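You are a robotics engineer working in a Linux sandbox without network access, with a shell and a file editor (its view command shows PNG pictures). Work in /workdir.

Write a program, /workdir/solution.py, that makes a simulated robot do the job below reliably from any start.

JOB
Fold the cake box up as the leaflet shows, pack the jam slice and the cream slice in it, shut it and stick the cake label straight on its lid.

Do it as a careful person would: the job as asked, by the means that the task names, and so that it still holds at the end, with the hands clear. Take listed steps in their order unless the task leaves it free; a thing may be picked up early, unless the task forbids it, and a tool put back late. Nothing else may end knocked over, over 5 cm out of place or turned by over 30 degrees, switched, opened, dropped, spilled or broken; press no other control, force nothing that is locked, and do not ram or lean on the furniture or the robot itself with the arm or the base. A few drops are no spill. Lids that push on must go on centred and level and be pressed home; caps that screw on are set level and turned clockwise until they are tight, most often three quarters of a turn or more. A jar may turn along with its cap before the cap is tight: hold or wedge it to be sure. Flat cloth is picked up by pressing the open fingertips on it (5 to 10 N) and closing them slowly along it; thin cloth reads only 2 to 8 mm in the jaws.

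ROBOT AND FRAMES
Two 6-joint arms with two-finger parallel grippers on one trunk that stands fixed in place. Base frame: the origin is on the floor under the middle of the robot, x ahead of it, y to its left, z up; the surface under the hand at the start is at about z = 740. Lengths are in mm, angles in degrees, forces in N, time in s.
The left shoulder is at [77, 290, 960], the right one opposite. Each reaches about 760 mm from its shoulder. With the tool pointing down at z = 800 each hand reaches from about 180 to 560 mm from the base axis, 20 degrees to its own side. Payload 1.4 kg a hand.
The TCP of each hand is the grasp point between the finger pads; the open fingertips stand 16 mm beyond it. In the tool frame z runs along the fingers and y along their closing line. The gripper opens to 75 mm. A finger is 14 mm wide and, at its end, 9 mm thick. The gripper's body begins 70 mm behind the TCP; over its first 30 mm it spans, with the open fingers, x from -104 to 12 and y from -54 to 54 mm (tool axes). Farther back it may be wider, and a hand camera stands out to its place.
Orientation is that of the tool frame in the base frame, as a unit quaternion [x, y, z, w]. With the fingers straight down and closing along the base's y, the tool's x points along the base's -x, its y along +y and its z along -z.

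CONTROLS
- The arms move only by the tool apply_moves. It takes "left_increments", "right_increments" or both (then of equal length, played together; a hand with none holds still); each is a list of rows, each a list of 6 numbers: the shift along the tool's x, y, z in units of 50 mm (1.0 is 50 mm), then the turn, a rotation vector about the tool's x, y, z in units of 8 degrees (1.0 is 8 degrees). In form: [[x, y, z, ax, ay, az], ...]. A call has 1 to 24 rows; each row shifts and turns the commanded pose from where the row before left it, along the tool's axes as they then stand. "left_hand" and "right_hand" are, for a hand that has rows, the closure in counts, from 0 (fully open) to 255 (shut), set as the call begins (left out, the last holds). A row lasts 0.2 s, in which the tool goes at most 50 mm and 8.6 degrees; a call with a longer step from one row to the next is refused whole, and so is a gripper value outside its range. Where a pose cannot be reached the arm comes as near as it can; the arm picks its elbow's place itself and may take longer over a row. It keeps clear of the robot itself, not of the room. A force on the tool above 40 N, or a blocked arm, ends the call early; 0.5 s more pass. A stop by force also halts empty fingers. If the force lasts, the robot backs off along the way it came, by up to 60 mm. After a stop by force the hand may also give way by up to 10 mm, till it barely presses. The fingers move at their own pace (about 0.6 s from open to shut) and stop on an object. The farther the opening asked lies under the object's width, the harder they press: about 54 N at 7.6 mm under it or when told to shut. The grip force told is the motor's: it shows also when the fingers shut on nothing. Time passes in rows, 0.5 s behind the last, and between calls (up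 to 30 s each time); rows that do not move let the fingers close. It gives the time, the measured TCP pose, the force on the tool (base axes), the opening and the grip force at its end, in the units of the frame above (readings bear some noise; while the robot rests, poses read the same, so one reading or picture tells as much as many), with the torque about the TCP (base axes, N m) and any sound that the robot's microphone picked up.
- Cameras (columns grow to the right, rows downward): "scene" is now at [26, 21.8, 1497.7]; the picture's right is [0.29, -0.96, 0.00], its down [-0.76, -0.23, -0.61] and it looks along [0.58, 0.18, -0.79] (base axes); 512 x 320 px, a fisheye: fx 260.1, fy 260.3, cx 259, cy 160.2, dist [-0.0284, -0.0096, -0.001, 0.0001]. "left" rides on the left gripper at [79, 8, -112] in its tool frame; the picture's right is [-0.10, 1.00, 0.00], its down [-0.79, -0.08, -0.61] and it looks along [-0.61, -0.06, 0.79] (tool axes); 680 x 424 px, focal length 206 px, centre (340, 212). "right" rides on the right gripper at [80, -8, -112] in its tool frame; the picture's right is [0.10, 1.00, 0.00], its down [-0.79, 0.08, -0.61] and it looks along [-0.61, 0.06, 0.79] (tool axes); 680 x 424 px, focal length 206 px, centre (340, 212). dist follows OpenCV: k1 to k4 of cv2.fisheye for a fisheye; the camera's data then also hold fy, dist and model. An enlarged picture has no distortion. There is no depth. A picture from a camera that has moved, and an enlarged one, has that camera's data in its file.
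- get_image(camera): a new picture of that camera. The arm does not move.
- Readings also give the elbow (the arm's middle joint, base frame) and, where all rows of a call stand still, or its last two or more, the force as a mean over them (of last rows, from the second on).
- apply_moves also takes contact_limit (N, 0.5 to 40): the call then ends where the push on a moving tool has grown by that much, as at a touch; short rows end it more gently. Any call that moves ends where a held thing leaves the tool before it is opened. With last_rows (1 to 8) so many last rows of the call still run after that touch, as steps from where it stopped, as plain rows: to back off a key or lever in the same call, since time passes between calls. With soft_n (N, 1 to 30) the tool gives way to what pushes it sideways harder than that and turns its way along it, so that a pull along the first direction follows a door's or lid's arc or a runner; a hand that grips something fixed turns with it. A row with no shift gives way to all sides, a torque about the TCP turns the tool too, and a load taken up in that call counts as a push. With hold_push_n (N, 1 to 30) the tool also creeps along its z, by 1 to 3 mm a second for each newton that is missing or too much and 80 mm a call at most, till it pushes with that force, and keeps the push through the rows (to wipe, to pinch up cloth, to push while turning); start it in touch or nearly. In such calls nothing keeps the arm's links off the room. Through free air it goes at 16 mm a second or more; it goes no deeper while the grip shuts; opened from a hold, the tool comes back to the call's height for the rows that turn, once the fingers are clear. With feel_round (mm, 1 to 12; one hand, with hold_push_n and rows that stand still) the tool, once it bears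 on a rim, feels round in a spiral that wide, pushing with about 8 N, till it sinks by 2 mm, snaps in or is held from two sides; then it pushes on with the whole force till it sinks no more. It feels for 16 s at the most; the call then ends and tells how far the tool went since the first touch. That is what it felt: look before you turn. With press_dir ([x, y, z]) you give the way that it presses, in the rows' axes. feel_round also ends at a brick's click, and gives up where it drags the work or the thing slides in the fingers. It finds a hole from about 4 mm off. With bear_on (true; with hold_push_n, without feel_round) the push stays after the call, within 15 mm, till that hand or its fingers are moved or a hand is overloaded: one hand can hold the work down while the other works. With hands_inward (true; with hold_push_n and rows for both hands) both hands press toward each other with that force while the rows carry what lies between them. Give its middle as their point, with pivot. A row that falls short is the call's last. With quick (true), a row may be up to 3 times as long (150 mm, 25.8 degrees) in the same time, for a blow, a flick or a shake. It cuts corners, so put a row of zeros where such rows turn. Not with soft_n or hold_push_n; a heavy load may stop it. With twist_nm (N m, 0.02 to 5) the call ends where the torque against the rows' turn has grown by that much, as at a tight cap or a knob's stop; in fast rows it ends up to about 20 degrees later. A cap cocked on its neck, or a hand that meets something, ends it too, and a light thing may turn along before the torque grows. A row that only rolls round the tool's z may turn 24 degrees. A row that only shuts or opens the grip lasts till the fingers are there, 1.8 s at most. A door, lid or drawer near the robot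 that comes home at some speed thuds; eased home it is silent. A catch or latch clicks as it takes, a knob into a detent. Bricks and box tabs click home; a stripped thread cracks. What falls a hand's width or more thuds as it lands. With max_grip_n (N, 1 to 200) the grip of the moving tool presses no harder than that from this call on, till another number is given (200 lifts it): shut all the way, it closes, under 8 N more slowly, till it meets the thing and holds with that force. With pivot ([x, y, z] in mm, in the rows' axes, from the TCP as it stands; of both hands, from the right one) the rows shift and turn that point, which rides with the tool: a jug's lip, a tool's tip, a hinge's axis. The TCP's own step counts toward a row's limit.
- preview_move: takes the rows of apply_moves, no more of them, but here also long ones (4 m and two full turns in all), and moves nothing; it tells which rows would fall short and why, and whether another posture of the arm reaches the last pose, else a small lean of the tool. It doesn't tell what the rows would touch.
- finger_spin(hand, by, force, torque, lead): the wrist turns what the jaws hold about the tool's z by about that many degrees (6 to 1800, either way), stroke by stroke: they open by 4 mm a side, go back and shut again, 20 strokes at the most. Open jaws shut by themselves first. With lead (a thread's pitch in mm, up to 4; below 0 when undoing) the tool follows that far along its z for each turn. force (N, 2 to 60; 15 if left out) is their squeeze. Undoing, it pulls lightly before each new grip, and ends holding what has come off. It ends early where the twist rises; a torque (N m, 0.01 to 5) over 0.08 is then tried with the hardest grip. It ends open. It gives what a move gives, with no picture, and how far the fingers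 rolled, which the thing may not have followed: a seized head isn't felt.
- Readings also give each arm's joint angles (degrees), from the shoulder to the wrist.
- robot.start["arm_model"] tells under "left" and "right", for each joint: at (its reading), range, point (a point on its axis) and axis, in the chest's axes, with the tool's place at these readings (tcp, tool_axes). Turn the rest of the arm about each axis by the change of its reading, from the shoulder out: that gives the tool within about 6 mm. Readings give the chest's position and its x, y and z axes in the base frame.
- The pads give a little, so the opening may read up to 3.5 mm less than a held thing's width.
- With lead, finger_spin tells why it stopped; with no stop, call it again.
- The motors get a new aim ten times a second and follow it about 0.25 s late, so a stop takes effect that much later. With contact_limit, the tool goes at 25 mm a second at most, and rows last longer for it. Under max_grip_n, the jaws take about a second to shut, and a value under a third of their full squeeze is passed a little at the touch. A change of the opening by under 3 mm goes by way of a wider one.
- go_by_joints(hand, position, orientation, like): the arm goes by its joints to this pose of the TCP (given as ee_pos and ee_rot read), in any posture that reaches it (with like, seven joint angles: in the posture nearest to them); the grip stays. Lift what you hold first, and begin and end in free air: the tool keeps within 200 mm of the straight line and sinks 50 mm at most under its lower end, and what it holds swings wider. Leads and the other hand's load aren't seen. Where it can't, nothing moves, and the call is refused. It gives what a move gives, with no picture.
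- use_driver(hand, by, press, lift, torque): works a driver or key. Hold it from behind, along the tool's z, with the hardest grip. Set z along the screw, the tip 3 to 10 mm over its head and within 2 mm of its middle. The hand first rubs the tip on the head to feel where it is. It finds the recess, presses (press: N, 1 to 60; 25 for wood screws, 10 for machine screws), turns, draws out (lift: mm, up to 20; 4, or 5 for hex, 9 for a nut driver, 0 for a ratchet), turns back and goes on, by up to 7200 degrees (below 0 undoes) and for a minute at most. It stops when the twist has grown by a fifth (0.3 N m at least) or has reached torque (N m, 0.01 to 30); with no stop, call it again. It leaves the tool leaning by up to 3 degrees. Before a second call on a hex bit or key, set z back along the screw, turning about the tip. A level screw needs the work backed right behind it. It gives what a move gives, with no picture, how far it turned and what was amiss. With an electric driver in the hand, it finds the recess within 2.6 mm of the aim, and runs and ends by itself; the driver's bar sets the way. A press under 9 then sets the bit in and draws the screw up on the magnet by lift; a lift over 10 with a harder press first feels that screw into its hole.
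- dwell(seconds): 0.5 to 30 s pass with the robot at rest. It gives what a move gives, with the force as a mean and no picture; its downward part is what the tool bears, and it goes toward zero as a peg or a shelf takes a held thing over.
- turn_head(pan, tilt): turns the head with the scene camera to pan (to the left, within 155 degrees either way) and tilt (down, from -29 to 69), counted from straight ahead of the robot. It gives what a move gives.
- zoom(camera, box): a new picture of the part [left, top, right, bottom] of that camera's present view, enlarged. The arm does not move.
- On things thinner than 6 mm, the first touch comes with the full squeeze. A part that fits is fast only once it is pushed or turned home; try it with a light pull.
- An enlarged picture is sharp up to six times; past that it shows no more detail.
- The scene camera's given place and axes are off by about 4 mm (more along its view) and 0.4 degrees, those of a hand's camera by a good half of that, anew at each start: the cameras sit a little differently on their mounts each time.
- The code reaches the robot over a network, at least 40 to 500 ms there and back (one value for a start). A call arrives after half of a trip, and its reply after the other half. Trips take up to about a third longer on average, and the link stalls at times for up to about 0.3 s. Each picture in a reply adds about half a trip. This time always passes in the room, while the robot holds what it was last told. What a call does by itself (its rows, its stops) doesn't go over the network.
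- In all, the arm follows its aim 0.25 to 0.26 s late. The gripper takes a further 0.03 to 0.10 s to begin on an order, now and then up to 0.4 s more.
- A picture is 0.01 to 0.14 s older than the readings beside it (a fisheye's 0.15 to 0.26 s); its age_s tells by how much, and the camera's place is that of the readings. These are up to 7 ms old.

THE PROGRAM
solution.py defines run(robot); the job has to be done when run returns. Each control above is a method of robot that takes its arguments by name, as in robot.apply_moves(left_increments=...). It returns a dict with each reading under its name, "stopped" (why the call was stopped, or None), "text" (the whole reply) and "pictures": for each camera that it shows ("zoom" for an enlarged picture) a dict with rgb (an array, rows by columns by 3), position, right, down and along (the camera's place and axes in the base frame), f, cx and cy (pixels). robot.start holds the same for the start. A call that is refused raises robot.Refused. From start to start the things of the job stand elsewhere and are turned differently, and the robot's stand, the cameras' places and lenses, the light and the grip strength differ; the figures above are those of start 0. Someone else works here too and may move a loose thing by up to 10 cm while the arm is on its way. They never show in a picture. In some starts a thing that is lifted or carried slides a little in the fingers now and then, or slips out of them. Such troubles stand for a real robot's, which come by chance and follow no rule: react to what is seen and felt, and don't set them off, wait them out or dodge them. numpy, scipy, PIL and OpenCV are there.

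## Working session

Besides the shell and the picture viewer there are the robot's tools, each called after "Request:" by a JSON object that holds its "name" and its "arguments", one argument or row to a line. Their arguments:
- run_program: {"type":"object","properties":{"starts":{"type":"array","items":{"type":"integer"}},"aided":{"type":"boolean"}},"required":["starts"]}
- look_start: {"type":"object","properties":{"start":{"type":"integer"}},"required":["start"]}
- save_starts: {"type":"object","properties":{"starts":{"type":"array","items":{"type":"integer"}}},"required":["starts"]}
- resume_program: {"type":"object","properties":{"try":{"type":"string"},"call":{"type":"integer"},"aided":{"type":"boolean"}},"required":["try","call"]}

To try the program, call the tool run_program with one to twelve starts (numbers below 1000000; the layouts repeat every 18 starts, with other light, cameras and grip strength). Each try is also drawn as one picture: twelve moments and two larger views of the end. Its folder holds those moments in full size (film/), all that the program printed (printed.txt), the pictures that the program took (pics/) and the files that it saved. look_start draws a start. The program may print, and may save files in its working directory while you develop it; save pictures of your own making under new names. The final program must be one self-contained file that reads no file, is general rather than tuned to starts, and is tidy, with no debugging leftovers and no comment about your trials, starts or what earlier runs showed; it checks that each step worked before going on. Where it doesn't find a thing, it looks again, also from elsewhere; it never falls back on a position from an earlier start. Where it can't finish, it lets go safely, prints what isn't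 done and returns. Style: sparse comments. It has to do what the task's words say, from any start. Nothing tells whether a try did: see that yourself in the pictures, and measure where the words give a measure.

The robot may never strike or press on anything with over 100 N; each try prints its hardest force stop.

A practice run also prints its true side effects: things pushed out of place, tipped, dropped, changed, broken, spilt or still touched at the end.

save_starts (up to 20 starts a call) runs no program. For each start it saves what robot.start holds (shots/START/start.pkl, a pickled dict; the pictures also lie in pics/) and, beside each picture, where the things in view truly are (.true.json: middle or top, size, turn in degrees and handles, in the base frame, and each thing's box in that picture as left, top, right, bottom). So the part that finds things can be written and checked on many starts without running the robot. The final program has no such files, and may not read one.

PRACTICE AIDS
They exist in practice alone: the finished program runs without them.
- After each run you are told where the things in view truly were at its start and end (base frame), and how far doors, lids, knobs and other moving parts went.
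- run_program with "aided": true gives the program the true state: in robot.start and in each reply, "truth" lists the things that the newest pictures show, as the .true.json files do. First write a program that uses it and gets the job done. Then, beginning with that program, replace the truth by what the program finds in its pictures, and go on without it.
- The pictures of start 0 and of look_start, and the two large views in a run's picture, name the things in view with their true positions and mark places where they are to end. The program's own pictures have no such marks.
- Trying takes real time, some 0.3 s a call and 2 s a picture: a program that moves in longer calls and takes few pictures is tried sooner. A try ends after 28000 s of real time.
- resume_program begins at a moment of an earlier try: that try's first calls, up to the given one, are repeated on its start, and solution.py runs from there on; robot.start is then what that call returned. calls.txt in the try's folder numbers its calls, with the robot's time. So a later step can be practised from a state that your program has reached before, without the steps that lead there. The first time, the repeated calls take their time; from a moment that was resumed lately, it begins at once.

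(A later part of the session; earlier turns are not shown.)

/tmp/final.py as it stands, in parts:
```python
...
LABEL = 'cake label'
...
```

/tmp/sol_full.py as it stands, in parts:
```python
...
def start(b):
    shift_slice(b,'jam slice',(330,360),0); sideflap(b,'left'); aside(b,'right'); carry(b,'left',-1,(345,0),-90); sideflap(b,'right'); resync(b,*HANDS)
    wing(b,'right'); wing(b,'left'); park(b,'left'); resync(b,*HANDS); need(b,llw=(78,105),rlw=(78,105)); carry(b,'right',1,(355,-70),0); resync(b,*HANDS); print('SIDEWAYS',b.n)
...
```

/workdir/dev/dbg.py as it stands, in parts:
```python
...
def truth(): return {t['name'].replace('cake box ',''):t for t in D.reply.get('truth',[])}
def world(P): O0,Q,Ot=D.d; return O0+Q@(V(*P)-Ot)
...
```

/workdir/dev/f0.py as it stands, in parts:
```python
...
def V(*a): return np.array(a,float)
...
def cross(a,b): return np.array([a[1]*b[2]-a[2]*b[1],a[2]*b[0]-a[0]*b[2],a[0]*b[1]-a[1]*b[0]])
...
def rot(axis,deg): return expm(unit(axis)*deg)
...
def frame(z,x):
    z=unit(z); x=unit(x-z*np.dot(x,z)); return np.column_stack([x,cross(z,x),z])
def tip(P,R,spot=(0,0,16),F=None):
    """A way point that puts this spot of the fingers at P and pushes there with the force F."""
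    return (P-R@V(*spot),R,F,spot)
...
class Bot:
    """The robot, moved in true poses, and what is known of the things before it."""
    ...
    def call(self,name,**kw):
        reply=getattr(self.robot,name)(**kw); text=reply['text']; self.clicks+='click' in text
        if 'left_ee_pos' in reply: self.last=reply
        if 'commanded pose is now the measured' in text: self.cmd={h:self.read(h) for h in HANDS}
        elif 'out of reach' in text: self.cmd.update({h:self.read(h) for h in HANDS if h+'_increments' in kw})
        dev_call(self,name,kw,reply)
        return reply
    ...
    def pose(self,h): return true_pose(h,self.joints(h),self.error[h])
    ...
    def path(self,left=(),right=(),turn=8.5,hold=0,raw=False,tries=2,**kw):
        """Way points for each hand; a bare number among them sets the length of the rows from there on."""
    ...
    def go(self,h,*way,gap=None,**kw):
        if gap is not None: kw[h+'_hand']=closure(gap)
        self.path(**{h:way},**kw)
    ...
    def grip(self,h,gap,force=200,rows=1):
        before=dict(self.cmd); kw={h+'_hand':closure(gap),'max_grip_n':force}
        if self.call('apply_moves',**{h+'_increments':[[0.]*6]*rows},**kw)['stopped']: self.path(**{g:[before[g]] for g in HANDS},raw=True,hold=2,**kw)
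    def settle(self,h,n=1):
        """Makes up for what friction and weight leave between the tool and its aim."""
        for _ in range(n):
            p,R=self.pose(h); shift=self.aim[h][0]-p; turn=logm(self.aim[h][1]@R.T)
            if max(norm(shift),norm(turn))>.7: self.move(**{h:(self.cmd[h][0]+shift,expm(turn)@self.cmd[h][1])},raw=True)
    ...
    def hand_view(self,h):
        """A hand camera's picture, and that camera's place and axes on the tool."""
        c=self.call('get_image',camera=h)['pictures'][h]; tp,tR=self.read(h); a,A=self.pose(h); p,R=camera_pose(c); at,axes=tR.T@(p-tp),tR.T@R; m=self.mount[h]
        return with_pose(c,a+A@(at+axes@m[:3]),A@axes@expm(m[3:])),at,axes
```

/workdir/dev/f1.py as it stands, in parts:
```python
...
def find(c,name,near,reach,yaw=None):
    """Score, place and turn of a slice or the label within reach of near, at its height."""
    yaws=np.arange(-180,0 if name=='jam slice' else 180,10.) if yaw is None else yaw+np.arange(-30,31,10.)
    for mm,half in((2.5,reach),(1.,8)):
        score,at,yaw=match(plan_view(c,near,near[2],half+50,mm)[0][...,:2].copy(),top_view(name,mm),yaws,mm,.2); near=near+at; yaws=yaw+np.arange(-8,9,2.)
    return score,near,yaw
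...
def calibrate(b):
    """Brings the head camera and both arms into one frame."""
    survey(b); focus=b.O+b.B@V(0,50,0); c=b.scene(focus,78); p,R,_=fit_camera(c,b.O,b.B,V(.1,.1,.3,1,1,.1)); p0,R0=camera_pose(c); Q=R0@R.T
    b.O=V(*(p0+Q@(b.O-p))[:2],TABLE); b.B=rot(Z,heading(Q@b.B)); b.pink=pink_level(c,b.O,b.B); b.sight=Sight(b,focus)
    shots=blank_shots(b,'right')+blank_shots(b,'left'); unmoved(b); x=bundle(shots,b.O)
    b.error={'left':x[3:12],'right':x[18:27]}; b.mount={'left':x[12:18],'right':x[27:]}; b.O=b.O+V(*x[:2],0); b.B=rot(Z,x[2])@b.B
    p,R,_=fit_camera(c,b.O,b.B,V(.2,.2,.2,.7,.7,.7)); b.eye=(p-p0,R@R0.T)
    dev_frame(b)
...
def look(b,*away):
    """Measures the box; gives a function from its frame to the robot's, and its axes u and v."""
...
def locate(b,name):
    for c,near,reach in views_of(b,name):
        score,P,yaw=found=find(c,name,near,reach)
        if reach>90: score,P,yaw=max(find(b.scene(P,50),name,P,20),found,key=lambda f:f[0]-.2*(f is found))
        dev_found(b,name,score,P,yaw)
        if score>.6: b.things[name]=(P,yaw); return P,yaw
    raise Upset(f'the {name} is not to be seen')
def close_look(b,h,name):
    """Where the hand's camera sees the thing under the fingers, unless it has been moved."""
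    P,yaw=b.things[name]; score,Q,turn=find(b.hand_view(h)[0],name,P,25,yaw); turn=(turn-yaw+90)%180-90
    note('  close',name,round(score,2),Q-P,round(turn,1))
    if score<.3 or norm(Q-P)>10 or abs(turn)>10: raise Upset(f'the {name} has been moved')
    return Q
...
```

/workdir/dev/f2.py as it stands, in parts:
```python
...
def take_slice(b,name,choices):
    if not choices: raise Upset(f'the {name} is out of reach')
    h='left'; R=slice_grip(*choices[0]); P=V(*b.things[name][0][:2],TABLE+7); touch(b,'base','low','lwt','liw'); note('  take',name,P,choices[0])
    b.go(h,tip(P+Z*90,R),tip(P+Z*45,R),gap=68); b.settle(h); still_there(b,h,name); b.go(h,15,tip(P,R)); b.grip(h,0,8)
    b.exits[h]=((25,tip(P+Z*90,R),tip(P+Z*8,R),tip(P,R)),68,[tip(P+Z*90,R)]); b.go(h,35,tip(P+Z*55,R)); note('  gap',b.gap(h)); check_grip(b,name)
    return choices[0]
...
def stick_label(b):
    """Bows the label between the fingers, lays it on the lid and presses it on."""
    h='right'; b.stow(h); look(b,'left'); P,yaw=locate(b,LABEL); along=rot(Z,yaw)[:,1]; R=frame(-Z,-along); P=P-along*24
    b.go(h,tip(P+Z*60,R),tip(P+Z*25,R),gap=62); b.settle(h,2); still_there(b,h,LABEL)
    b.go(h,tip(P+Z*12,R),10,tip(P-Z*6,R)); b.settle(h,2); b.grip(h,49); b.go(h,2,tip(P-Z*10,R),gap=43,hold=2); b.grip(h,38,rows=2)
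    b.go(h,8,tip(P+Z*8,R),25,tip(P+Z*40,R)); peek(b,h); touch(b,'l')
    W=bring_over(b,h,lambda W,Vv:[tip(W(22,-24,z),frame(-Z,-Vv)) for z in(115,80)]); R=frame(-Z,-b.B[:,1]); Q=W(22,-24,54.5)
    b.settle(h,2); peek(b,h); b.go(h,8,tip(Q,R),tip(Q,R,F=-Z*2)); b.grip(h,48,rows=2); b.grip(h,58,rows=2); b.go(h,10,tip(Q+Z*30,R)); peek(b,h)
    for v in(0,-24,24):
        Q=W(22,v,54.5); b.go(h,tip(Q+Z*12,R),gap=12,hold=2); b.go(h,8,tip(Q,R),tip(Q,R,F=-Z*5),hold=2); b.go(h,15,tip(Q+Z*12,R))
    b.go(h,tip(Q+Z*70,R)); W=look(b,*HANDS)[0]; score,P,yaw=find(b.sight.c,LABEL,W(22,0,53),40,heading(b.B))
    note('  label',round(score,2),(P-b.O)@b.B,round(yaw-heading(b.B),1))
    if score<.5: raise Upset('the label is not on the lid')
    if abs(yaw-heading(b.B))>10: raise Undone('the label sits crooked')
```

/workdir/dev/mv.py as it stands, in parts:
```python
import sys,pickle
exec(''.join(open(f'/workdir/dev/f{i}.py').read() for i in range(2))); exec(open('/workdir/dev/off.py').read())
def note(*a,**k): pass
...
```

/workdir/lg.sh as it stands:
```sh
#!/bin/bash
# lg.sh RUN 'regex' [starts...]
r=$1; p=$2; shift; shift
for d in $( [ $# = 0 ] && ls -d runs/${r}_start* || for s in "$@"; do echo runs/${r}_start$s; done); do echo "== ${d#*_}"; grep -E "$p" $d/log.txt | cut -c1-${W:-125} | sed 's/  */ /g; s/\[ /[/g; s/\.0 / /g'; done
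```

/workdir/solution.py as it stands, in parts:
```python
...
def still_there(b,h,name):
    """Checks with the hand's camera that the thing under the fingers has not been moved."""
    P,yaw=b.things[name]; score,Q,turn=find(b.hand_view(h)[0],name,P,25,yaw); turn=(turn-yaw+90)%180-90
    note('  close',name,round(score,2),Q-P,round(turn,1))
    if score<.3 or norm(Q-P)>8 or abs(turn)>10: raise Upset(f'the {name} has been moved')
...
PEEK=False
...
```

```bash
cd /workdir; sed -i '/^#XXraise/d' dev/f1.py; python3 - <<'EOF'
import sys; sys.path.insert(0,'/workdir/dev'); from ed import Ed
with Ed('f2.py') as e:
    e.sub("b.settle(h); still_there(b,h,name); b.go(h,15,tip(P,R))","b.settle(h); P=close_look(b,h,name)-Z*20; b.go(h,15,tip(P,R))")
    e.sub("b.settle(h,2); still_there(b,h,LABEL)","b.settle(h,2); P=close_look(b,h,LABEL)-along*24")
EOF
cat > dev/e60.py <<'EOF'
def lab(b,h='right'):
    t=truth().get(LABEL)
    if not t: return None
    p,R=b.pose(h); return np.round((world(t['centre'])-p-R[:,2]*16)@R).astype(int),t['tilt'],round(t['centre'][2]-815),round(b.gap(h),1)
def fmt(x): return '?' if x is None else f'{x[0][0]},{x[0][1]},{x[0][2]} t{x[1]:.0f} z{x[2]} g{x[3]}'
def run(robot):
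    b=Bot(robot); calibrate(b); locate(b,LABEL); h='right'; rng=np.random.default_rng(int(abs(robot.start['left_ee_pos'][0])*10))
    variants=[(24,0,6,10,38),(30,0,6,10,38),(21,20,6,10,38),(24,20,4,7,40),(18,30,5,8,40),(24,0,4,6,41),(24,0,6,10,34)]; order=rng.permutation(len(variants)); stuck=False
    for k in list(order)+list(order):
        off,lean,d1,d2,gap=variants[k]; P,yaw=b.things[LABEL]; along=rot(Z,yaw)[:,1]; R=rot(cross(along,Z),lean)@frame(-Z,-along); P=P-along*off
        b.go(h,tip(P+Z*35,R),tip(P+Z*25,R),gap=62); b.settle(h,2); s,Q,turn=find(b.hand_view(h)[0],LABEL,b.things[LABEL][0],25,yaw)
        if k==order[0] and not hasattr(b,'home'): b.home=Q
        out=[f'V{variants[k]} s{s:.2f} at',np.round((Q-b.home)@rot(Z,yaw))[:2]]
        if s<.5 or abs((Q-b.home)@along)>12: print(*out,'LOST'); break
        b.things[LABEL]=(Q,turn); along=rot(Z,turn)[:,1]; R=rot(cross(along,Z),lean)@frame(-Z,-along); P=Q-along*off
        if (P-b.home)@along>-17: P=P-along*((P-b.home)@along+17)
        b.go(h,tip(P+Z*12,R),10,tip(P-Z*d1,R)); b.settle(h,2); b.grip(h,49); b.go(h,2,tip(P-Z*d2,R),gap=43,hold=2); b.grip(h,gap,rows=2); out+=['| grip',fmt(lab(b))]
        b.go(h,8,tip(P+Z*8,R),25,tip(P+Z*40,R),tip(P+Z*40+along*40,R),tip(P+Z*40,R)); out+=['| up',fmt(lab(b))]; b.call('get_image',camera=h)
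        P=P+b.home-Q; b.go(h,15,tip(P+Z*15,R),tip(P,R)); b.settle(h); b.grip(h,48,rows=2); out+=['| 48',fmt(lab(b))]; b.grip(h,58,rows=2); b.go(h,10,tip(P+Z*30,R)); x=lab(b); out+=['| off',fmt(x)]
        print('T',*out)
        if x and x[2]>15: stuck=True; break
    if stuck:
        print('STUCK'); b.call('get_image',camera=h); b.grip(h,75); print(' open',fmt(lab(b)))
        for d in((0,0,1),(0,1,0),(1,0,0)):
            d=V(*d)*.5; b.call('apply_moves',right_increments=[[*map(float,d*k),0,0,0] for k in(-1,1,-1,1,-1,1,0)],quick=True); print(' shake',fmt(lab(b)))
        W,U,Vv=look(b); R=frame(-Z,-X); Q=W(0,0,1.5); b.go(h,tip(P+Z*70,R),tip(Q+Z*130,R),tip(Q+Z*30,R))
        for lean in(0,-12,-24,-35):
            b.go(h,10,tip(Q,rot(Y,-lean)@R),hold=2); print(' lean',lean,fmt(lab(b)),np.round(b.pose(h)[1][0,2],2)); b.call('get_image',camera=h)
        b.go(h,6,tip(Q+Z*40,R)); print(' lifted',fmt(lab(b))); b.call('get_image',camera=h)
EOF
cat > x.sh <<'EOF'
#!/bin/bash
cd /workdir; (cat dev/f0.py dev/f1.py dev/f2.py dev/f3.py dev/$1.py; echo PEEK=False; cat dev/dbg.py) > solution.py; python3 -m py_compile solution.py
EOF
chmod +x x.sh; ./x.sh e60
```

```text
(no output)
```

Request:
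{"name": "run_program", "arguments": {
  "starts": [0,2,4,6,9,12],
  "aided": true
}}

```text
start 0: the program ran to its end; ended at 77 s after 51 calls; force stops 0; side effects: none; picture: runs/085_start0/film.png
truly, at the start (base frame, mm): cake box middle [426.0, -38.0, 741.0], turned -120.0 degrees; jam slice middle [343.0, 174.0, 753.0], turned -146.0 degrees; cake box inside top [430.0, -40.0, 742.0], turned -120.0 degrees; cream slice middle [386.0, 272.0, 753.0], turned -6.0 degrees; cake label middle [473.0, -425.0, 815.0], turned -106.0 degrees; cake box right wall top middle [357.0, -160.0, 741.0], turned to -0.0 degrees (shut 90.0, open 0.0); cake box right inner wall middle [343.0, -184.0, 741.0], turned to -0.0 degrees (shut 90.0, open 0.0); cake box right outer wall middle [371.0, -135.0, 741.0], turned to -0.0 degrees (shut 90.0, open 0.0); cake box right back ear middle [436.0, -162.0, 741.0], turned to 0.0 degrees (shut 90.0, open 0.0); cake box right front ear middle [314.0, -93.0, 741.0], turned to -0.0 degrees (shut 90.0, open 0.0); cake box left front ear middle [416.0, 86.0, 741.0], turned to -0.0 degrees (shut 90.0, open 0.0); cake box front wall middle [364.0, -2.0, 741.0], turned to 0.0 degrees (shut 90.0, open 0.0); cake box right lid wing middle [504.0, -193.0, 741.0], turned to 0.0 degrees (shut 90.0, open 0.0); cake box back wall middle [489.0, -73.0, 741.0], turned to -0.0 degrees (shut 90.0, open 0.0); cake box left outer wall middle [481.0, 60.0, 741.0], turned to -0.0 degrees (shut 90.0, open 0.0); cake box left wall top middle [495.0, 84.0, 741.0], turned to -0.0 degrees (shut 90.0, open 0.0)
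truly, at the end (base frame, mm): cake box middle [426.0, -38.0, 741.0], turned -120.0 degrees; jam slice middle [343.0, 174.0, 753.0], turned -146.0 degrees; cake box inside top [430.0, -40.0, 742.0], turned -120.0 degrees; cream slice middle [386.0, 272.0, 753.0], turned -6.0 degrees; cake label middle [407.0, -405.0, 740.0], turned -94.0 degrees; label feeder middle [519.0, -438.0, 777.0], turned -106.0 degrees; cake box right lid wing middle [504.0, -193.0, 741.0], turned to 0.0 degrees (shut 90.0, open 0.0); cake box right inner wall middle [343.0, -184.0, 741.0], turned to -0.0 degrees (shut 90.0, open 0.0); cake box right back ear middle [436.0, -162.0, 741.0], turned to 0.0 degrees (shut 90.0, open 0.0); cake box right wall top middle [357.0, -160.0, 741.0], turned to -0.0 degrees (shut 90.0, open 0.0); cake box right outer wall middle [371.0, -135.0, 741.0], turned to -0.0 degrees (shut 90.0, open 0.0); cake box tuck flap middle [609.0, -142.0, 741.0], turned to -0.0 degrees (shut 90.0, open 0.0); cake box lid middle [550.0, -108.0, 741.0], turned to -0.0 degrees (shut 90.0, open 0.0); cake box back wall middle [489.0, -73.0, 741.0], turned to -0.0 degrees (shut 90.0, open 0.0); cake box right front ear middle [314.0, -93.0, 741.0], turned to -0.0 degrees (shut 90.0, open 0.0); cake box left front ear middle [416.0, 86.0, 741.0], turned to -0.0 degrees (shut 90.0, open 0.0)
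truly, parts that move: cake box right wall top turns from 90 (shut) to 0 (open) degrees: -0 at the start, -0 to -0 on the way, -0 at the end; cake box right inner wall turns from 90 (shut) to 0 (open) degrees: -0 at the start, -0 to -0 on the way, -0 at the end; cake box right outer wall turns from 90 (shut) to 0 (open) degrees: -0 at the start, -0 to -0 on the way, -0 at the end; cake box right back ear turns from 90 (shut) to 0 (open) degrees: 0 at the start, 0 to 0 on the way, 0 at the end; cake box right front ear turns from 90 (shut) to 0 (open) degrees: -0 at the start, -0 to -0 on the way, -0 at the end; cake box left front ear turns from 90 (shut) to 0 (open) degrees: -0 at the start, -0 to -0 on the way, -0 at the end; cake box front wall turns from 90 (shut) to 0 (open) degrees: 0 at the start, 0 to 0 on the way, 0 at the end; cake box right lid wing turns from 90 (shut) to 0 (open) degrees: 0 at the start, 0 to 0 on the way, 0 at the end
51; 76;

start 2: the program ran to its end; ended at 116 s after 84 calls; force stops 0; side effects: none; picture: runs/085_start2/film.png
truly, at the start (base frame, mm): cake box middle [313.0, -47.0, 741.0], turned -83.0 degrees; jam slice middle [420.0, 278.0, 753.0], turned -59.0 degrees; cake box inside top [317.0, -47.0, 742.0], turned -83.0 degrees; cream slice middle [436.0, 150.0, 753.0], turned 60.0 degrees; cake label middle [436.0, -386.0, 815.0], turned -119.0 degrees; cake box left inner wall middle [293.0, 120.0, 741.0], turned to -0.0 degrees (shut 90.0, open 0.0); cake box left wall top middle [297.0, 92.0, 741.0], turned to -0.0 degrees (shut 90.0, open 0.0); cake box left outer wall middle [300.0, 64.0, 741.0], turned to -0.0 degrees (shut 90.0, open 0.0); cake box left back ear middle [371.0,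 64.0, 741.0], turned to 0.0 degrees (shut 90.0, open 0.0); cake box left front ear middle [231.0, 47.0, 741.0], turned to -0.0 degrees (shut 90.0, open 0.0); cake box right outer wall middle [327.0, -158.0, 741.0], turned to -0.0 degrees (shut 90.0, open 0.0); cake box left lid wing middle [445.0, 66.0, 741.0], turned to 0.0 degrees (shut 90.0, open 0.0); cake box right front ear middle [256.0, -158.0, 741.0], turned to -0.0 degrees (shut 90.0, open 0.0); cake box right wall top middle [330.0, -186.0, 741.0], turned to -0.0 degrees (shut 90.0, open 0.0); cake box right back ear middle [395.0, -141.0, 741.0], turned to 0.0 degrees (shut 90.0, open 0.0); cake box front wall middle [242.0, -56.0, 741.0], turned to 0.0 degrees (shut 90.0, open 0.0)
truly, at the end (base frame, mm): cake box middle [313.0, -47.0, 741.0], turned -83.0 degrees; jam slice middle [420.0, 278.0, 753.0], turned -59.0 degrees; cake box inside top [317.0, -47.0, 742.0], turned -83.0 degrees; cream slice middle [436.0, 150.0, 753.0], turned 60.0 degrees; cake label middle [506.0, -382.0, 815.0], turned -31.0 degrees; label feeder middle [478.0, -409.0, 777.0], turned -119.0 degrees; cake box right inner wall middle [333.0, -214.0, 741.0], turned to -0.0 degrees (shut 90.0, open 0.0); cake box right wall top middle [330.0, -186.0, 741.0], turned to -0.0 degrees (shut 90.0, open 0.0); cake box right back ear middle [395.0, -141.0, 741.0], turned to 0.0 degrees (shut 90.0, open 0.0); cake box right outer wall middle [327.0, -158.0, 741.0], turned to -0.0 degrees (shut 90.0, open 0.0); cake box right lid wing middle [468.0, -126.0, 741.0], turned to 0.0 degrees (shut 90.0, open 0.0); cake box right front ear middle [256.0, -158.0, 741.0], turned to -0.0 degrees (shut 90.0, open 0.0); cake box left inner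 wall middle [293.0, 120.0, 741.0], turned to -0.0 degrees (shut 90.0, open 0.0); cake box back wall middle [385.0, -39.0, 741.0], turned to -0.0 degrees (shut 90.0, open 0.0); cake box lid middle [455.0, -30.0, 741.0], turned to -0.0 degrees (shut 90.0, open 0.0); cake box left wall top middle [297.0, 92.0, 741.0], turned to -0.0 degrees (shut 90.0, open 0.0)
truly, parts that move: cake box left inner wall turns from 90 (shut) to 0 (open) degrees: -0 at the start, -0 to -0 on the way, -0 at the end; cake box left wall top turns from 90 (shut) to 0 (open) degrees: -0 at the start, -0 to -0 on the way, -0 at the end; cake box left outer wall turns from 90 (shut) to 0 (open) degrees: -0 at the start, -0 to -0 on the way, -0 at the end; cake box left back ear turns from 90 (shut) to 0 (open) degrees: 0 at the start, 0 to 0 on the way, 0 at the end; cake box left front ear turns from 90 (shut) to 0 (open) degrees: -0 at the start, -0 to -0 on the way, -0 at the end; cake box right outer wall turns from 90 (shut) to 0 (open) degrees: -0 at the start, -0 to -0 on the way, -0 at the end; cake box left lid wing turns from 90 (shut) to 0 (open) degrees: 0 at the start, 0 to 0 on the way, 0 at the end; cake box right front ear turns from 90 (shut) to 0 (open) degrees: -0 at the start, -0 to -0 on the way, -0 at the end
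84; 115;

start 4: the program ran to its end; ended at 343 s after 267 calls; force stops 0; side effects: none; picture: runs/085_start4/film.png
truly, at the start (base frame, mm): cake box middle [460.0, 22.0, 741.0], turned -63.0 degrees; jam slice middle [529.0, 290.0, 753.0], turned -35.0 degrees; cake box inside top [464.0, 23.0, 742.0], turned -63.0 degrees; cream slice middle [421.0, 293.0, 753.0], turned 67.0 degrees; cake label middle [502.0, -325.0, 815.0], turned -66.0 degrees; cake box left inner wall middle [385.0, 172.0, 741.0], turned to -0.0 degrees (shut 90.0, open 0.0); cake box left wall top middle [397.0, 147.0, 741.0], turned to -0.0 degrees (shut 90.0, open 0.0); cake box left outer wall middle [410.0, 122.0, 741.0], turned to -0.0 degrees (shut 90.0, open 0.0); cake box front wall middle [396.0, -10.0, 741.0], turned to 0.0 degrees (shut 90.0, open 0.0); cake box right front ear middle [443.0, -102.0, 741.0], turned to -0.0 degrees (shut 90.0, open 0.0); cake box left front ear middle [351.0, 82.0, 741.0], turned to -0.0 degrees (shut 90.0, open 0.0); cake box left back ear middle [477.0, 145.0, 741.0], turned to 0.0 degrees (shut 90.0, open 0.0); cake box right outer wall middle [510.0, -78.0, 741.0], turned to -0.0 degrees (shut 90.0, open 0.0); cake box left lid wing middle [545.0, 172.0, 741.0], turned to 0.0 degrees (shut 90.0, open 0.0); cake box right wall top middle [523.0, -104.0, 741.0], turned to -0.0 degrees (shut 90.0, open 0.0); cake box right inner wall middle [535.0, -129.0, 741.0], turned to -0.0 degrees (shut 90.0, open 0.0)
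truly, at the end (base frame, mm): cake box middle [460.0, 22.0, 741.0], turned -63.0 degrees; jam slice middle [529.0, 290.0, 753.0], turned -35.0 degrees; cake box inside top [464.0, 23.0, 742.0], turned -63.0 degrees; cream slice middle [421.0, 293.0, 753.0], turned 67.0 degrees; cake label middle [547.0, -288.0, 815.0], turned -84.0 degrees; label feeder middle [545.0, -306.0, 777.0], turned -65.0 degrees; cake box right inner wall middle [535.0, -129.0, 741.0], turned to -0.0 degrees (shut 90.0, open 0.0); cake box right front ear middle [443.0, -102.0, 741.0], turned to -0.0 degrees (shut 90.0, open 0.0); cake box right outer wall middle [510.0, -78.0, 741.0], turned to -0.0 degrees (shut 90.0, open 0.0); cake box right back ear middle [569.0, -39.0, 741.0], turned to 0.0 degrees (shut 90.0, open 0.0); cake box left inner wall middle [385.0, 172.0, 741.0], turned to -0.0 degrees (shut 90.0, open 0.0); cake box left wall top middle [397.0, 147.0, 741.0], turned to -0.0 degrees (shut 90.0, open 0.0); cake box front wall middle [396.0, -10.0, 741.0], turned to 0.0 degrees (shut 90.0, open 0.0); cake box left outer wall middle [410.0, 122.0, 741.0], turned to -0.0 degrees (shut 90.0, open 0.0); cake box left front ear middle [351.0, 82.0, 741.0], turned to -0.0 degrees (shut 90.0, open 0.0); cake box right lid wing middle [632.0, 0.0, 741.0], turned to 0.0 degrees (shut 90.0, open 0.0)
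truly, parts that move: cake box left inner wall turns from 90 (shut) to 0 (open) degrees: -0 at the start, -0 to -0 on the way, -0 at the end; cake box left wall top turns from 90 (shut) to 0 (open) degrees: -0 at the start, -0 to -0 on the way, -0 at the end; cake box left outer wall turns from 90 (shut) to 0 (open) degrees: -0 at the start, -0 to -0 on the way, -0 at the end; cake box front wall turns from 90 (shut) to 0 (open) degrees: 0 at the start, 0 to 0 on the way, 0 at the end; cake box right front ear turns from 90 (shut) to 0 (open) degrees: -0 at the start, -0 to -0 on the way, -0 at the end; cake box left front ear turns from 90 (shut) to 0 (open) degrees: -0 at the start, -0 to -0 on the way, -0 at the end; cake box left back ear turns from 90 (shut) to 0 (open) degrees: 0 at the start, 0 to 0 on the way, 0 at the end; cake box right outer wall turns from 90 (shut) to 0 (open) degrees: -0 at the start, -0 to -0 on the way, -0 at the end
267; 342;

start 6: the program ran to its end; ended at 255 s after 192 calls; force stops 2, the hardest at 40 N; side effects: none; picture: runs/085_start6/film.png
truly, at the start (base frame, mm): cake box middle [459.0, -125.0, 741.0], turned -57.0 degrees; jam slice middle [643.0, 74.0, 755.0], turned -158.0 degrees; cake box inside top [462.0, -123.0, 742.0], turned -57.0 degrees; cream slice middle [425.0, 264.0, 753.0], turned 128.0 degrees; cake label middle [480.0, -500.0, 815.0], turned -75.0 degrees; cake box front wall middle [399.0, -164.0, 741.0], turned to -0.0 degrees (shut 90.0, open 0.0); cake box right front ear middle [456.0, -250.0, 741.0], turned to -0.0 degrees (shut 90.0, open 0.0); cake box left front ear middle [344.0, -76.0, 741.0], turned to -0.0 degrees (shut 90.0, open 0.0); cake box left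 inner wall middle [368.0, 16.0, 741.0], turned to 0.0 degrees (shut 90.0, open 0.0); cake box left wall top middle [383.0, -7.0, 741.0], turned to 0.0 degrees (shut 90.0, open 0.0); cake box right outer wall middle [520.0, -219.0, 741.0], turned to -0.0 degrees (shut 90.0, open 0.0); cake box left outer wall middle [398.0, -31.0, 741.0], turned to 0.0 degrees (shut 90.0, open 0.0); cake box right wall top middle [535.0, -243.0, 741.0], turned to -0.0 degrees (shut 90.0, open 0.0); cake box right inner wall middle [550.0, -266.0, 741.0], turned to -0.0 degrees (shut 90.0, open 0.0); cake box back wall middle [520.0, -86.0, 741.0], turned to -0.0 degrees (shut 90.0, open 0.0); cake box left back ear middle [462.0, 0.0, 741.0], turned to 0.0 degrees (shut 90.0, open 0.0)
truly, at the end (base frame, mm): cake box middle [459.0, -125.0, 741.0], turned -57.0 degrees; jam slice middle [643.0, 74.0, 755.0], turned -158.0 degrees; cake box inside top [462.0, -123.0, 742.0], turned -57.0 degrees; cream slice middle [425.0, 264.0, 753.0], turned 128.0 degrees; cake label middle [504.0, -498.0, 815.0], turned -77.0 degrees; label feeder middle [527.0, -488.0, 777.0], turned -75.0 degrees; cake box right inner wall middle [550.0, -266.0, 741.0], turned to -0.0 degrees (shut 90.0, open 0.0); cake box right front ear middle [456.0, -250.0, 741.0], turned to -0.0 degrees (shut 90.0, open 0.0); cake box right wall top middle [535.0, -243.0, 741.0], turned to -0.0 degrees (shut 90.0, open 0.0); cake box right outer wall middle [520.0, -219.0, 741.0], turned to -0.0 degrees (shut 90.0, open 0.0); cake box right back ear middle [574.0, -174.0, 741.0], turned to 0.0 degrees (shut 90.0, open 0.0); cake box front wall middle [399.0, -164.0, 741.0], turned to -0.0 degrees (shut 90.0, open 0.0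); cake box right lid wing middle [632.0, -128.0, 741.0], turned to 0.0 degrees (shut 90.0, open 0.0); cake box left inner wall middle [368.0, 16.0, 741.0], turned to 0.0 degrees (shut 90.0, open 0.0); cake box back wall middle [520.0, -86.0, 741.0], turned to -0.0 degrees (shut 90.0, open 0.0); cake box left wall top middle [383.0, -7.0, 741.0], turned to 0.0 degrees (shut 90.0, open 0.0)
truly, parts that move: cake box front wall turns from 90 (shut) to 0 (open) degrees: -0 at the start, -0 to -0 on the way, -0 at the end; cake box right front ear turns from 90 (shut) to 0 (open) degrees: -0 at the start, -0 to -0 on the way, -0 at the end; cake box left front ear turns from 90 (shut) to 0 (open) degrees: -0 at the start, -0 to -0 on the way, -0 at the end; cake box left inner wall turns from 90 (shut) to 0 (open) degrees: 0 at the start, 0 to 0 on the way, 0 at the end; cake box left wall top turns from 90 (shut) to 0 (open) degrees: 0 at the start, 0 to 0 on the way, 0 at the end; cake box right outer wall turns from 90 (shut) to 0 (open) degrees: -0 at the start, -0 to -0 on the way, -0 at the end; cake box left outer wall turns from 90 (shut) to 0 (open) degrees: 0 at the start, 0 to 0 on the way, 0 at the end; cake box right wall top turns from 90 (shut) to 0 (open) degrees: -0 at the start, -0 to -0 on the way, -0 at the end
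192; 254;

start 9: the program ran to its end; ended at 176 s after 149 calls; force stops 0; side effects: none; picture: runs/085_start9/film.png
truly, at the start (base frame, mm): cake box middle [426.0, -101.0, 741.0], turned -87.0 degrees; jam slice middle [325.0, 173.0, 753.0], turned 31.0 degrees; cake box inside top [430.0, -101.0, 742.0], turned -87.0 degrees; cream slice middle [491.0, 178.0, 753.0], turned 36.0 degrees; cake label middle [411.0, -347.0, 815.0], turned -123.0 degrees; cake box right front ear middle [361.0, -208.0, 741.0], turned to -0.0 degrees (shut 90.0, open 0.0); cake box front wall middle [354.0, -105.0, 741.0], turned to 0.0 degrees (shut 90.0, open 0.0); cake box right outer wall middle [432.0, -213.0, 741.0], turned to 0.0 degrees (shut 90.0, open 0.0); cake box right wall top middle [433.0, -241.0, 741.0], turned to -0.0 degrees (shut 90.0, open 0.0); cake box left inner wall middle [417.0, 67.0, 741.0], turned to -0.0 degrees (shut 90.0, open 0.0); cake box right inner wall middle [435.0, -269.0, 741.0], turned to -0.0 degrees (shut 90.0, open 0.0); cake box left front ear middle [350.0, -2.0, 741.0], turned to -0.0 degrees (shut 90.0, open 0.0); cake box left wall top middle [419.0, 39.0, 741.0], turned to -0.0 degrees (shut 90.0, open 0.0); cake box right back ear middle [502.0, -200.0, 741.0], turned to 0.0 degrees (shut 90.0, open 0.0); cake box left outer wall middle [420.0, 11.0, 741.0], turned to 0.0 degrees (shut 90.0, open 0.0); cake box back wall middle [498.0, -97.0, 741.0], turned to -0.0 degrees (shut 90.0, open 0.0)
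truly, at the end (base frame, mm): cake box middle [426.0, -101.0, 741.0], turned -87.0 degrees; jam slice middle [325.0, 173.0, 753.0], turned 31.0 degrees; cake box inside top [430.0, -101.0, 742.0], turned -87.0 degrees; cream slice middle [491.0, 178.0, 753.0], turned 36.0 degrees; cake label middle [416.0, -103.0, 743.0], turned -46.0 degrees; cake box front wall middle [354.0, -105.0, 741.0], turned to 0.0 degrees (shut 90.0, open 0.0); cake box back wall middle [498.0, -97.0, 741.0], turned to 0.0 degrees (shut 90.0, open 0.0); cake box left outer wall middle [420.0, 11.0, 741.0], turned to 0.0 degrees (shut 90.0, open 0.0); cake box right outer wall middle [431.0, -213.0, 741.0], turned to 0.0 degrees (shut 90.0, open 0.0); cake box left front ear middle [350.0, -2.0, 741.0], turned to 0.0 degrees (shut 90.0, open 0.0); cake box right front ear middle [361.0, -208.0, 741.0], turned to 0.0 degrees (shut 90.0, open 0.0); cake box left back ear middle [490.0, 5.0, 741.0], turned to 0.0 degrees (shut 90.0, open 0.0); cake box right back ear middle [501.0, -200.0, 741.0], turned to 0.0 degrees (shut 90.0, open 0.0); cake box left wall top middle [418.0, 39.0, 741.0], turned to -0.0 degrees (shut 90.0, open 0.0); cake box right wall top middle [433.0, -241.0, 741.0], turned to -0.0 degrees (shut 90.0, open 0.0); cake box lid middle [568.0, -94.0, 741.0], turned to 0.0 degrees (shut 90.0, open 0.0)
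truly, parts that move: cake box right front ear turns from 90 (shut) to 0 (open) degrees: -0 at the start, -0 to -0 on the way, 0 at the end; cake box front wall turns from 90 (shut) to 0 (open) degrees: 0 at the start, 0 to 0 on the way, 0 at the end; cake box right outer wall turns from 90 (shut) to 0 (open) degrees: 0 at the start, 0 to 0 on the way, 0 at the end; cake box right wall top turns from 90 (shut) to 0 (open) degrees: -0 at the start, -0 to -0 on the way, -0 at the end; cake box left inner wall turns from 90 (shut) to 0 (open) degrees: -0 at the start, -0 to -0 on the way, -0 at the end; cake box right inner wall turns from 90 (shut) to 0 (open) degrees: -0 at the start, -0 to -0 on the way, -0 at the end; cake box left front ear turns from 90 (shut) to 0 (open) degrees: -0 at the start, -0 to -0 on the way, 0 at the end; cake box left wall top turns from 90 (shut) to 0 (open) degrees: -0 at the start, -0 to -0 on the way, -0 at the end
149; 175;

start 12: the program ran to its end; ended at 259 s after 223 calls; force stops 1, the hardest at 40 N; side effects: none; picture: runs/085_start12/film.png
truly, at the start (base frame, mm): cake box middle [348.0, -58.0, 741.0], turned -117.0 degrees; jam slice middle [409.0, 214.0, 753.0], turned -17.0 degrees; cake box inside top [352.0, -59.0, 742.0], turned -117.0 degrees; cream slice middle [520.0, 174.0, 753.0], turned 35.0 degrees; cake label middle [346.0, -393.0, 815.0], turned -117.0 degrees; cake box right back ear middle [364.0, -181.0, 741.0], turned to 0.0 degrees (shut 90.0, open 0.0); cake box right lid wing middle [432.0, -209.0, 741.0], turned to 0.0 degrees (shut 90.0, open 0.0); cake box right wall top middle [284.0, -182.0, 741.0], turned to -0.0 degrees (shut 90.0, open 0.0); cake box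 right inner wall middle [272.0, -207.0, 741.0], turned to -0.0 degrees (shut 90.0, open 0.0); cake box right outer wall middle [297.0, -157.0, 741.0], turned to -0.0 degrees (shut 90.0, open 0.0); label feeder middle [388.0, -415.0, 777.0], turned -117.0 degrees; cake box back wall middle [413.0, -90.0, 741.0], turned to -0.0 degrees (shut 90.0, open 0.0); cake box lid middle [476.0, -123.0, 741.0], turned to -0.0 degrees (shut 90.0, open 0.0); cake box left front ear middle [333.0, 66.0, 741.0], turned to -0.0 degrees (shut 90.0, open 0.0); cake box right front ear middle [239.0, -117.0, 741.0], turned to -0.0 degrees (shut 90.0, open 0.0); cake box left wall top middle [412.0, 67.0, 741.0], turned to -0.0 degrees (shut 90.0, open 0.0)
truly, at the end (base frame, mm): cake box middle [348.0, -58.0, 741.0], turned -117.0 degrees; jam slice middle [409.0, 214.0, 753.0], turned -17.0 degrees; cake box inside top [352.0, -59.0, 742.0], turned -117.0 degrees; cream slice middle [520.0, 174.0, 753.0], turned 35.0 degrees; cake label middle [377.0, -384.0, 815.0], turned -146.0 degrees; label feeder middle [389.0, -415.0, 777.0], turned -118.0 degrees; cake box right inner wall middle [272.0, -207.0, 741.0], turned to -0.0 degrees (shut 90.0, open 0.0); cake box right lid wing middle [432.0, -209.0, 741.0], turned to 0.0 degrees (shut 90.0, open 0.0); cake box right back ear middle [364.0, -181.0, 741.0], turned to 0.0 degrees (shut 90.0, open 0.0); cake box right wall top middle [284.0, -182.0, 741.0], turned to -0.0 degrees (shut 90.0, open 0.0); cake box right outer wall middle [297.0, -157.0, 741.0], turned to -0.0 degrees (shut 90.0, open 0.0); cake box right front ear middle [239.0, -117.0, 741.0], turned to -0.0 degrees (shut 90.0, open 0.0); cake box lid middle [476.0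, -123.0, 741.0], turned to -0.0 degrees (shut 90.0, open 0.0); cake box back wall middle [413.0, -90.0, 741.0], turned to -0.0 degrees (shut 90.0, open 0.0); cake box tuck flap middle [536.0, -154.0, 741.0], turned to -0.0 degrees (shut 90.0, open 0.0); cake box front wall middle [285.0, -25.0, 741.0], turned to 0.0 degrees (shut 90.0, open 0.0)
truly, parts that move: cake box right back ear turns from 90 (shut) to 0 (open) degrees: 0 at the start, 0 to 0 on the way, 0 at the end; cake box right lid wing turns from 90 (shut) to 0 (open) degrees: 0 at the start, 0 to 0 on the way, 0 at the end; cake box right wall top turns from 90 (shut) to 0 (open) degrees: -0 at the start, -0 to -0 on the way, -0 at the end; cake box right inner wall turns from 90 (shut) to 0 (open) degrees: -0 at the start, -0 to -0 on the way, -0 at the end; cake box right outer wall turns from 90 (shut) to 0 (open) degrees: -0 at the start, -0 to -0 on the way, -0 at the end; cake box back wall turns from 90 (shut) to 0 (open) degrees: -0 at the start, -0 to -0 on the way, -0 at the end; cake box lid turns from 90 (shut) to 0 (open) degrees: -0 at the start, -0 to -0 on the way, -0 at the end; cake box left front ear turns from 90 (shut) to 0 (open) degrees: -0 at the start, -0 to -0 on the way, -0 at the end
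223; 258;
```

```bash
cd /workdir; W=200 ./lg.sh 085 '^T|^V|STUCK|^ (open|shake|lean|lifted)|\[[0-9]+\]'
```

```text
== start0
T V(18, 30, 5, 8, 40) s0.77 at [0. 0.] | grip -19,-2,3 t7 z8 g39.7 | up 100,0,73 t177 z-72 g39.7 | 48 83,-3,40 t180 z-75 g47.9 | off 94,-2,64 t180 z-75 g58.0
V(30, 0, 6, 10, 38) s0.21 at [-17. 19.] LOST
== start12
T V(24, 0, 6, 10, 38) s0.81 at [0. 0.] | grip -26,-1,-27 t9 z18 g40.7 | up -26,-2,-31 t10 z70 g37.8 | 48 -26,0,-30 t12 z30 g47.7 | off -23,-1,25 t2 z2 g57.9
T V(24, 0, 6, 10, 34) s0.82 at [-0. 2.] | grip -25,-1,-20 t13 z11 g34 | up -25,-2,-19 t14 z59 g34 | 48 -23,1,-17 t8 z15 g47.8 | off -23,1,27 t1 z1 g57.9
T V(24, 0, 4, 6, 41) s0.80 at [0. 1.] | grip -23,1,-20 t8 z15 g41.3 | up -23,0,-24 t8 z63 g41 | 48 -22,0,-22 t7 z21 g48.1 | off -24,1,28 t0 z0 g58.1
 [91] ['stopped in row 4 (right hand): the held thing left the tool; the commanded pose is now the measured one']
T V(30, 0, 6, 10, 38) s0.82 at [-0. 1.] | grip -27,1,-7 t0 z0 g47.3 | up -22,-2,8 t52 z30 g37.5 | 48 -27,-10,3 t0 z-5 g47.5 | off -27,-11,27 t0 z0 g57.4
T V(21, 20, 6, 10, 38) s0.78 at [10. 0.] | grip -24,-6,-3 t28 z9 g38.2 | up -2,4,42 t2 z0 g38.2 | 48 -17,-4,9 t2 z-2 g48.2 | off -9,-7,33 t2 z0 g57.9
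 [124] ['stopped in row 5 (right hand): the held thing left the tool; the commanded pose is now the measured one']
T V(18, 30, 5, 8, 40) s0.72 at [8. 6.] | grip -18,4,10 t2 z1 g48.1 | up 5,9,45 t0 z0 g39.7 | 48 -23,1,15 t4 z-1 g47.7 | off -10,2,38 t0 z0 g57.4
 [141] ['stopped in row 2 (right hand): the held thing left the tool; the commanded pose is now the measured one']
T V(24, 20, 4, 7, 40) s0.79 at [-1. 10.] | grip -32,1,-4 t23 z15 g39.5 | up -16,0,9 t63 z35 g39.6 | 48 -20,3,0 t12 z7 g47.8 | off -10,1,33 t1 z0 g57.3
T V(24, 0, 6, 10, 38) s0.74 at [-1. -4.] | grip -24,-1,-22 t7 z13 g36.6 | up -25,-1,-35 t34 z74 g37.3 | 48 -24,1,-6 t8 z5 g47.7 | off -24,3,28 t0 z0 g57.7
 [177] ['stopped in row 5 (right hand): the held thing left the tool; the commanded pose is now the measured one']
T V(24, 0, 6, 10, 34) s0.82 at [-2. 1.] | grip -21,1,-7 t0 z0 g47.2 | up -16,13,37 t0 z0 g34.3 | 48 -21,12,6 t1 z-6 g48.4 | off -19,12,27 t0 z0 g58.4
 [192] ['stopped in row 1 (right hand): the force on the tool passed its limit at 40 N (the readings are from after the stop); the commanded pose is now the measured one']
T V(24, 0, 4, 6, 41) s0.76 at [-13. -1.] | grip -18,-3,2 t1 z-1 g41 | up -21,-2,37 t1 z0 g41 | 48 -18,11,2 t0 z0 g48.4 | off -19,11,25 t0 z0 g58.3
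 [212] ['stopped in row 4 (right hand): the held thing left the tool; the commanded pose is now the measured one']
T V(30, 0, 6, 10, 38) s0.80 at [-13. -3.] | grip -28,0,-7 t0 z0 g47.3 | up -51,15,39 t0 z0 g37.4 | 48 -46,26,0 t0 z0 g47.4 | off -47,26,27 t0 z0 g58.4
V(21, 20, 6, 10, 38) s0.76 at [-25. 22.] LOST
== start2
T V(24, 0, 6, 10, 38) s0.82 at [0. 0.] | grip -26,-2,-24 t4 z15 g37.6 | up -26,-3,-23 t4 z62 g37.6 | 48 -24,-1,-21 t8 z19 g48 | off -23,-2,26 t0 z0 g57.8
 [57] ['stopped in row 4 (right hand): the held thing left the tool; the commanded pose is now the measured one']
T V(18, 30, 5, 8, 40) s0.78 at [-1. 2.] | grip -12,1,7 t0 z0 g47.5 | up 3,13,43 t0 z0 g40.4 | 48 -15,15,14 t0 z0 g48.3 | off -5,13,34 t0 z0 g58.5
T V(30, 0, 6, 10, 38) s0.80 at [-13. 4.] | grip -29,4,-7 t24 z8 g37.6 | up -89,11,38 t0 z0 g37.4 | 48 -97,16,-3 t0 z0 g47.7 | off -98,17,26 t0 z0 g57.6
V(24, 20, 4, 7, 40) s0.19 at [-61. -4.] LOST
== start4
T V(24, 20, 4, 7, 40) s0.81 at [0. 0.] | grip -25,1,-7 t14 z9 g37.8 | up -26,0,-2 t34 z47 g39.8 | 48 -28,0,-2 t20 z12 g47.5 | off -14,0,31 t1 z2 g57.7
 [54] ['stopped in row 4 (right hand): the held thing left the tool; the commanded pose is now the measured one']
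T V(21, 20, 6, 10, 38) s0.81 at [1. 8.] | grip -24,1,-1 t15 z9 g38.2 | up -21,1,3 t25 z41 g38.2 | 48 -21,0,5 t2 z1 g48.1 | off -12,1,30 t2 z1 g58.2
T V(30, 0, 6, 10, 38) s0.78 at [-2. 1.] | grip -28,1,-19 t9 z9 g38.4 | up -27,1,-19 t10 z56 g38.4 | 48 -26,0,-6 t6 z5 g48.2 | off -25,1,25 t2 z0 g58.2
 [88] ['stopped in row 3 (right hand): the held thing left the tool; the commanded pose is now the measured one']
T V(24, 0, 6, 10, 34) s0.78 at [-2. -1.] | grip -23,2,-27 t5 z17 g37.3 | up -23,2,-33 t6 z69 g36.8 | 48 -24,-3,-6 t13 z6 g48 | off -27,-3,24 t0 z0 g57.9
T V(24, 0, 6, 10, 38) s0.83 at [2. 8.] | grip -21,1,-8 t15 z9 g38.6 | up -15,1,11 t56 z29 g38.6 | 48 -21,-1,-4 t3 z3 g48 | off -20,-2,23 t2 z1 g58.4
 [125] ['stopped in row 4 (right hand): the held thing left the tool; the commanded pose is now the measured one']
T V(18, 30, 5, 8, 40) s0.78 at [1. 4.] | grip -11,0,7 t0 z0 g47.1 | up -4,2,16 t49 z27 g40.5 | 48 -22,7,1 t24 z10 g48.4 | off -5,4,33 t0 z0 g58.0
 [141] ['stopped in row 4 (right hand): the held thing left the tool; the commanded pose is now the measured one']
T V(24, 0, 4, 6, 41) s0.76 at [-8. 4.] | grip -23,0,-8 t15 z9 g41.4 | up -17,-1,9 t46 z27 g41.5 | 48 -24,-6,1 t0 z1 g48.1 | off -22,-7,24 t0 z0 g58.2
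T V(24, 20, 4, 7, 40) s0.81 at [3. 6.] | grip -12,4,8 t3 z0 g39.8 | up -6,-4,39 t3 z1 g39.7 | 48 -20,-9,10 t3 z0 g47.3 | off -13,-11,32 t3 z1 g58.6
T V(21, 20, 6, 10, 38) s0.81 at [4. 8.] | grip -9,2,7 t0 z0 g37.9 | up -3,-9,41 t0 z0 g37.9 | 48 -19,-10,12 t0 z0 g47.8 | off -14,-10,32 t0 z0 g57.7
T V(30, 0, 6, 10, 38) s0.82 at [8. 6.] | grip -26,3,-12 t26 z14 g37.5 | up -22,0,35 t0 z0 g37.5 | 48 -27,-7,2 t0 z0 g47.6 | off -26,-8,26 t0 z0 g58.6
T V(24, 0, 6, 10, 34) s0.77 at [6. 2.] | grip -16,-3,1 t0 z0 g34.4 | up -17,-6,36 t0 z0 g34.3 | 48 -21,-7,2 t0 z0 g48.3 | off -18,-11,24 t0 z0 g58.0
T V(24, 0, 6, 10, 38) s0.80 at [8. 2.] | grip -17,-4,0 t0 z1 g38.5 | up -20,-3,37 t0 z0 g37.7 | 48 -19,-9,2 t0 z0 g47.9 | off -17,-13,25 t0 z0 g57.9
T V(18, 30, 5, 8, 40) s0.78 at [8. 3.] | grip -6,1,9 t0 z0 g40.6 | up 4,-6,38 t0 z0 g40.7 | 48 -14,-9,14 t0 z0 g47.2 | off -5,-11,32 t0 z0 g58.5
T V(24, 0, 4, 6, 41) s0.81 at [10. 4.] | grip -23,-1,-9 t16 z11 g44 | up -73,5,37 t0 z0 g40.8 | 48 -77,-3,2 t0 z0 g47.9 | off -76,-5,28 t0 z0 g57.7
== start6
 [38] ['stopped in row 1 (right hand): the force on the tool passed its limit at 40 N (the readings are from after the stop); the commanded pose is now the measured one']
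 [42] ['stopped in row 5 (right hand): the held thing left the tool; the commanded pose is now the measured one']
T V(18, 30, 5, 8, 40) s0.72 at [0. 0.] | grip -8,-1,6 t0 z0 g47.2 | up 10,-2,36 t0 z0 g40.6 | 48 -1,-1,3 t26 z3 g47.8 | off 13,-3,22 t0 z0 g58.2
T V(21, 20, 6, 10, 38) s0.76 at [2. -9.] | grip -19,2,-12 t8 z9 g37.6 | up -19,2,-12 t8 z55 g37.6 | 48 -16,-1,-7 t15 z16 g47.7 | off -5,-6,28 t0 z0 g57.7
 [74] ['stopped in row 4 (right hand): the held thing left the tool; the commanded pose is now the measured one']
T V(24, 0, 6, 10, 34) s0.80 at [7. -2.] | grip -16,0,4 t0 z0 g34 | up -17,-1,35 t0 z0 g33.4 | 48 -19,-4,5 t0 z0 g47.8 | off -16,-7,22 t0 z0 g57.7
 [93] ['stopped in row 2 (right hand): the held thing left the tool; the commanded pose is now the measured one']
T V(24, 0, 4, 6, 41) s0.79 at [8. -2.] | grip -15,1,4 t0 z0 g41.5 | up -17,-1,32 t0 z0 g41.4 | 48 -18,-5,5 t0 z0 g48.2 | off -16,-8,24 t0 z0 g58.3
T V(24, 20, 4, 7, 40) s0.76 at [7. 0.] | grip -17,-2,-2 t14 z9 g42.2 | up -21,1,1 t27 z41 g42.9 | 48 -22,-1,9 t2 z1 g48.2 | off -15,-3,28 t2 z1 g58.3
 [127] ['stopped in row 4 (right hand): the held thing left the tool; the commanded pose is now the measured one']
T V(30, 0, 6, 10, 38) s0.81 at [2. 6.] | grip -29,1,-24 t4 z16 g36.4 | up -30,0,-28 t19 z63 g37.8 | 48 -30,0,-8 t10 z7 g47.5 | off -28,1,22 t0 z0 g57.6
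T V(24, 0, 6, 10, 38) s0.79 at [-0. 5.] | grip -18,-1,4 t0 z0 g38 | up -17,-1,32 t0 z0 g38 | 48 -22,-3,4 t0 z1 g47.8 | off -19,-1,24 t0 z0 g58.0
 [161] ['stopped in row 1 (right hand): the force on the tool passed its limit at 40 N (the readings are from after the stop); the commanded pose is now the measured one']
T V(18, 30, 5, 8, 40) s0.73 at [1. 9.] | grip -22,3,2 t38 z15 g41.7 | up 1,0,40 t0 z0 g39.9 | 48 -20,-2,18 t0 z0 g47.9 | off -11,-1,36 t0 z0 g58.2
T V(21, 20, 6, 10, 38) s0.78 at [3. 10.] | grip -25,3,3 t12 z10 g37.7 | up -17,-2,42 t0 z0 g37.9 | 48 -35,2,16 t0 z0 g47.8 | off -31,0,37 t0 z0 g57.8
V(24, 0, 6, 10, 34) s0.81 at [3. 20.] LOST
== start9
T V(21, 20, 6, 10, 38) s0.79 at [0. 0.] | grip -23,-1,-3 t12 z2 g36.8 | up -6,1,44 t1 z-1 g37 | 48 -16,-1,8 t1 z-3 g47.8 | off -9,1,33 t1 z0 g58.1
T V(18, 30, 5, 8, 40) s0.77 at [-0. -1.] | grip -26,1,-7 t37 z14 g39.1 | up 6,-6,43 t0 z0 g39.1 | 48 -15,-5,13 t2 z-4 g48 | off -2,-5,34 t0 z0 g58.2
 [73] ['stopped in row 4 (right hand): the held thing left the tool; the commanded pose is now the measured one']
T V(24, 0, 6, 10, 38) s0.78 at [4. 1.] | grip -30,-1,-29 t12 z19 g38.1 | up -30,-3,-30 t13 z68 g38.1 | 48 -25,-1,-5 t5 z4 g48.4 | off -24,-1,26 t2 z1 g58.1
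T V(24, 20, 4, 7, 40) s0.78 at [1. 2.] | grip -27,-2,-4 t8 z7 g39.2 | up -24,-2,2 t25 z46 g39.2 | 48 -23,0,3 t3 z3 g48.3 | off -13,-2,33 t1 z1 g58.4
T V(30, 0, 6, 10, 38) s0.77 at [0. -0.] | grip -33,-3,-19 t1 z11 g38.1 | up -33,-2,-19 t2 z58 g38.1 | 48 -30,-2,-3 t2 z2 g48.2 | off -29,-2,26 t2 z1 g58.5
T V(24, 0, 6, 10, 34) s0.76 at [1. 1.] | grip -27,-6,-11 t34 z7 g33.7 | up -23,-3,1 t22 z38 g33.7 | 48 -19,-5,-6 t19 z5 g47.7 | off -18,-10,-7 t28 z34 g57.9
STUCK
 open -17,-18,-9 t33 z37 g74.7
 shake -17,-18,-13 t50 z45 g74.7
 shake -17,-16,-13 t51 z43 g74.7
 shake -16,-18,-13 t54 z41 g74.7
 lean 0 11,-3,-1 t7 z-69 g74.7 0.01
 lean -12 12,-6,3 t2 z-72 g74.7 -0.19
 lean -24 10,-6,6 t2 z-72 g74.7 -0.31
 lean -35 9,-6,10 t2 z-72 g74.8 -0.35
 lifted 8,-3,37 t2 z-72 g74.9
```

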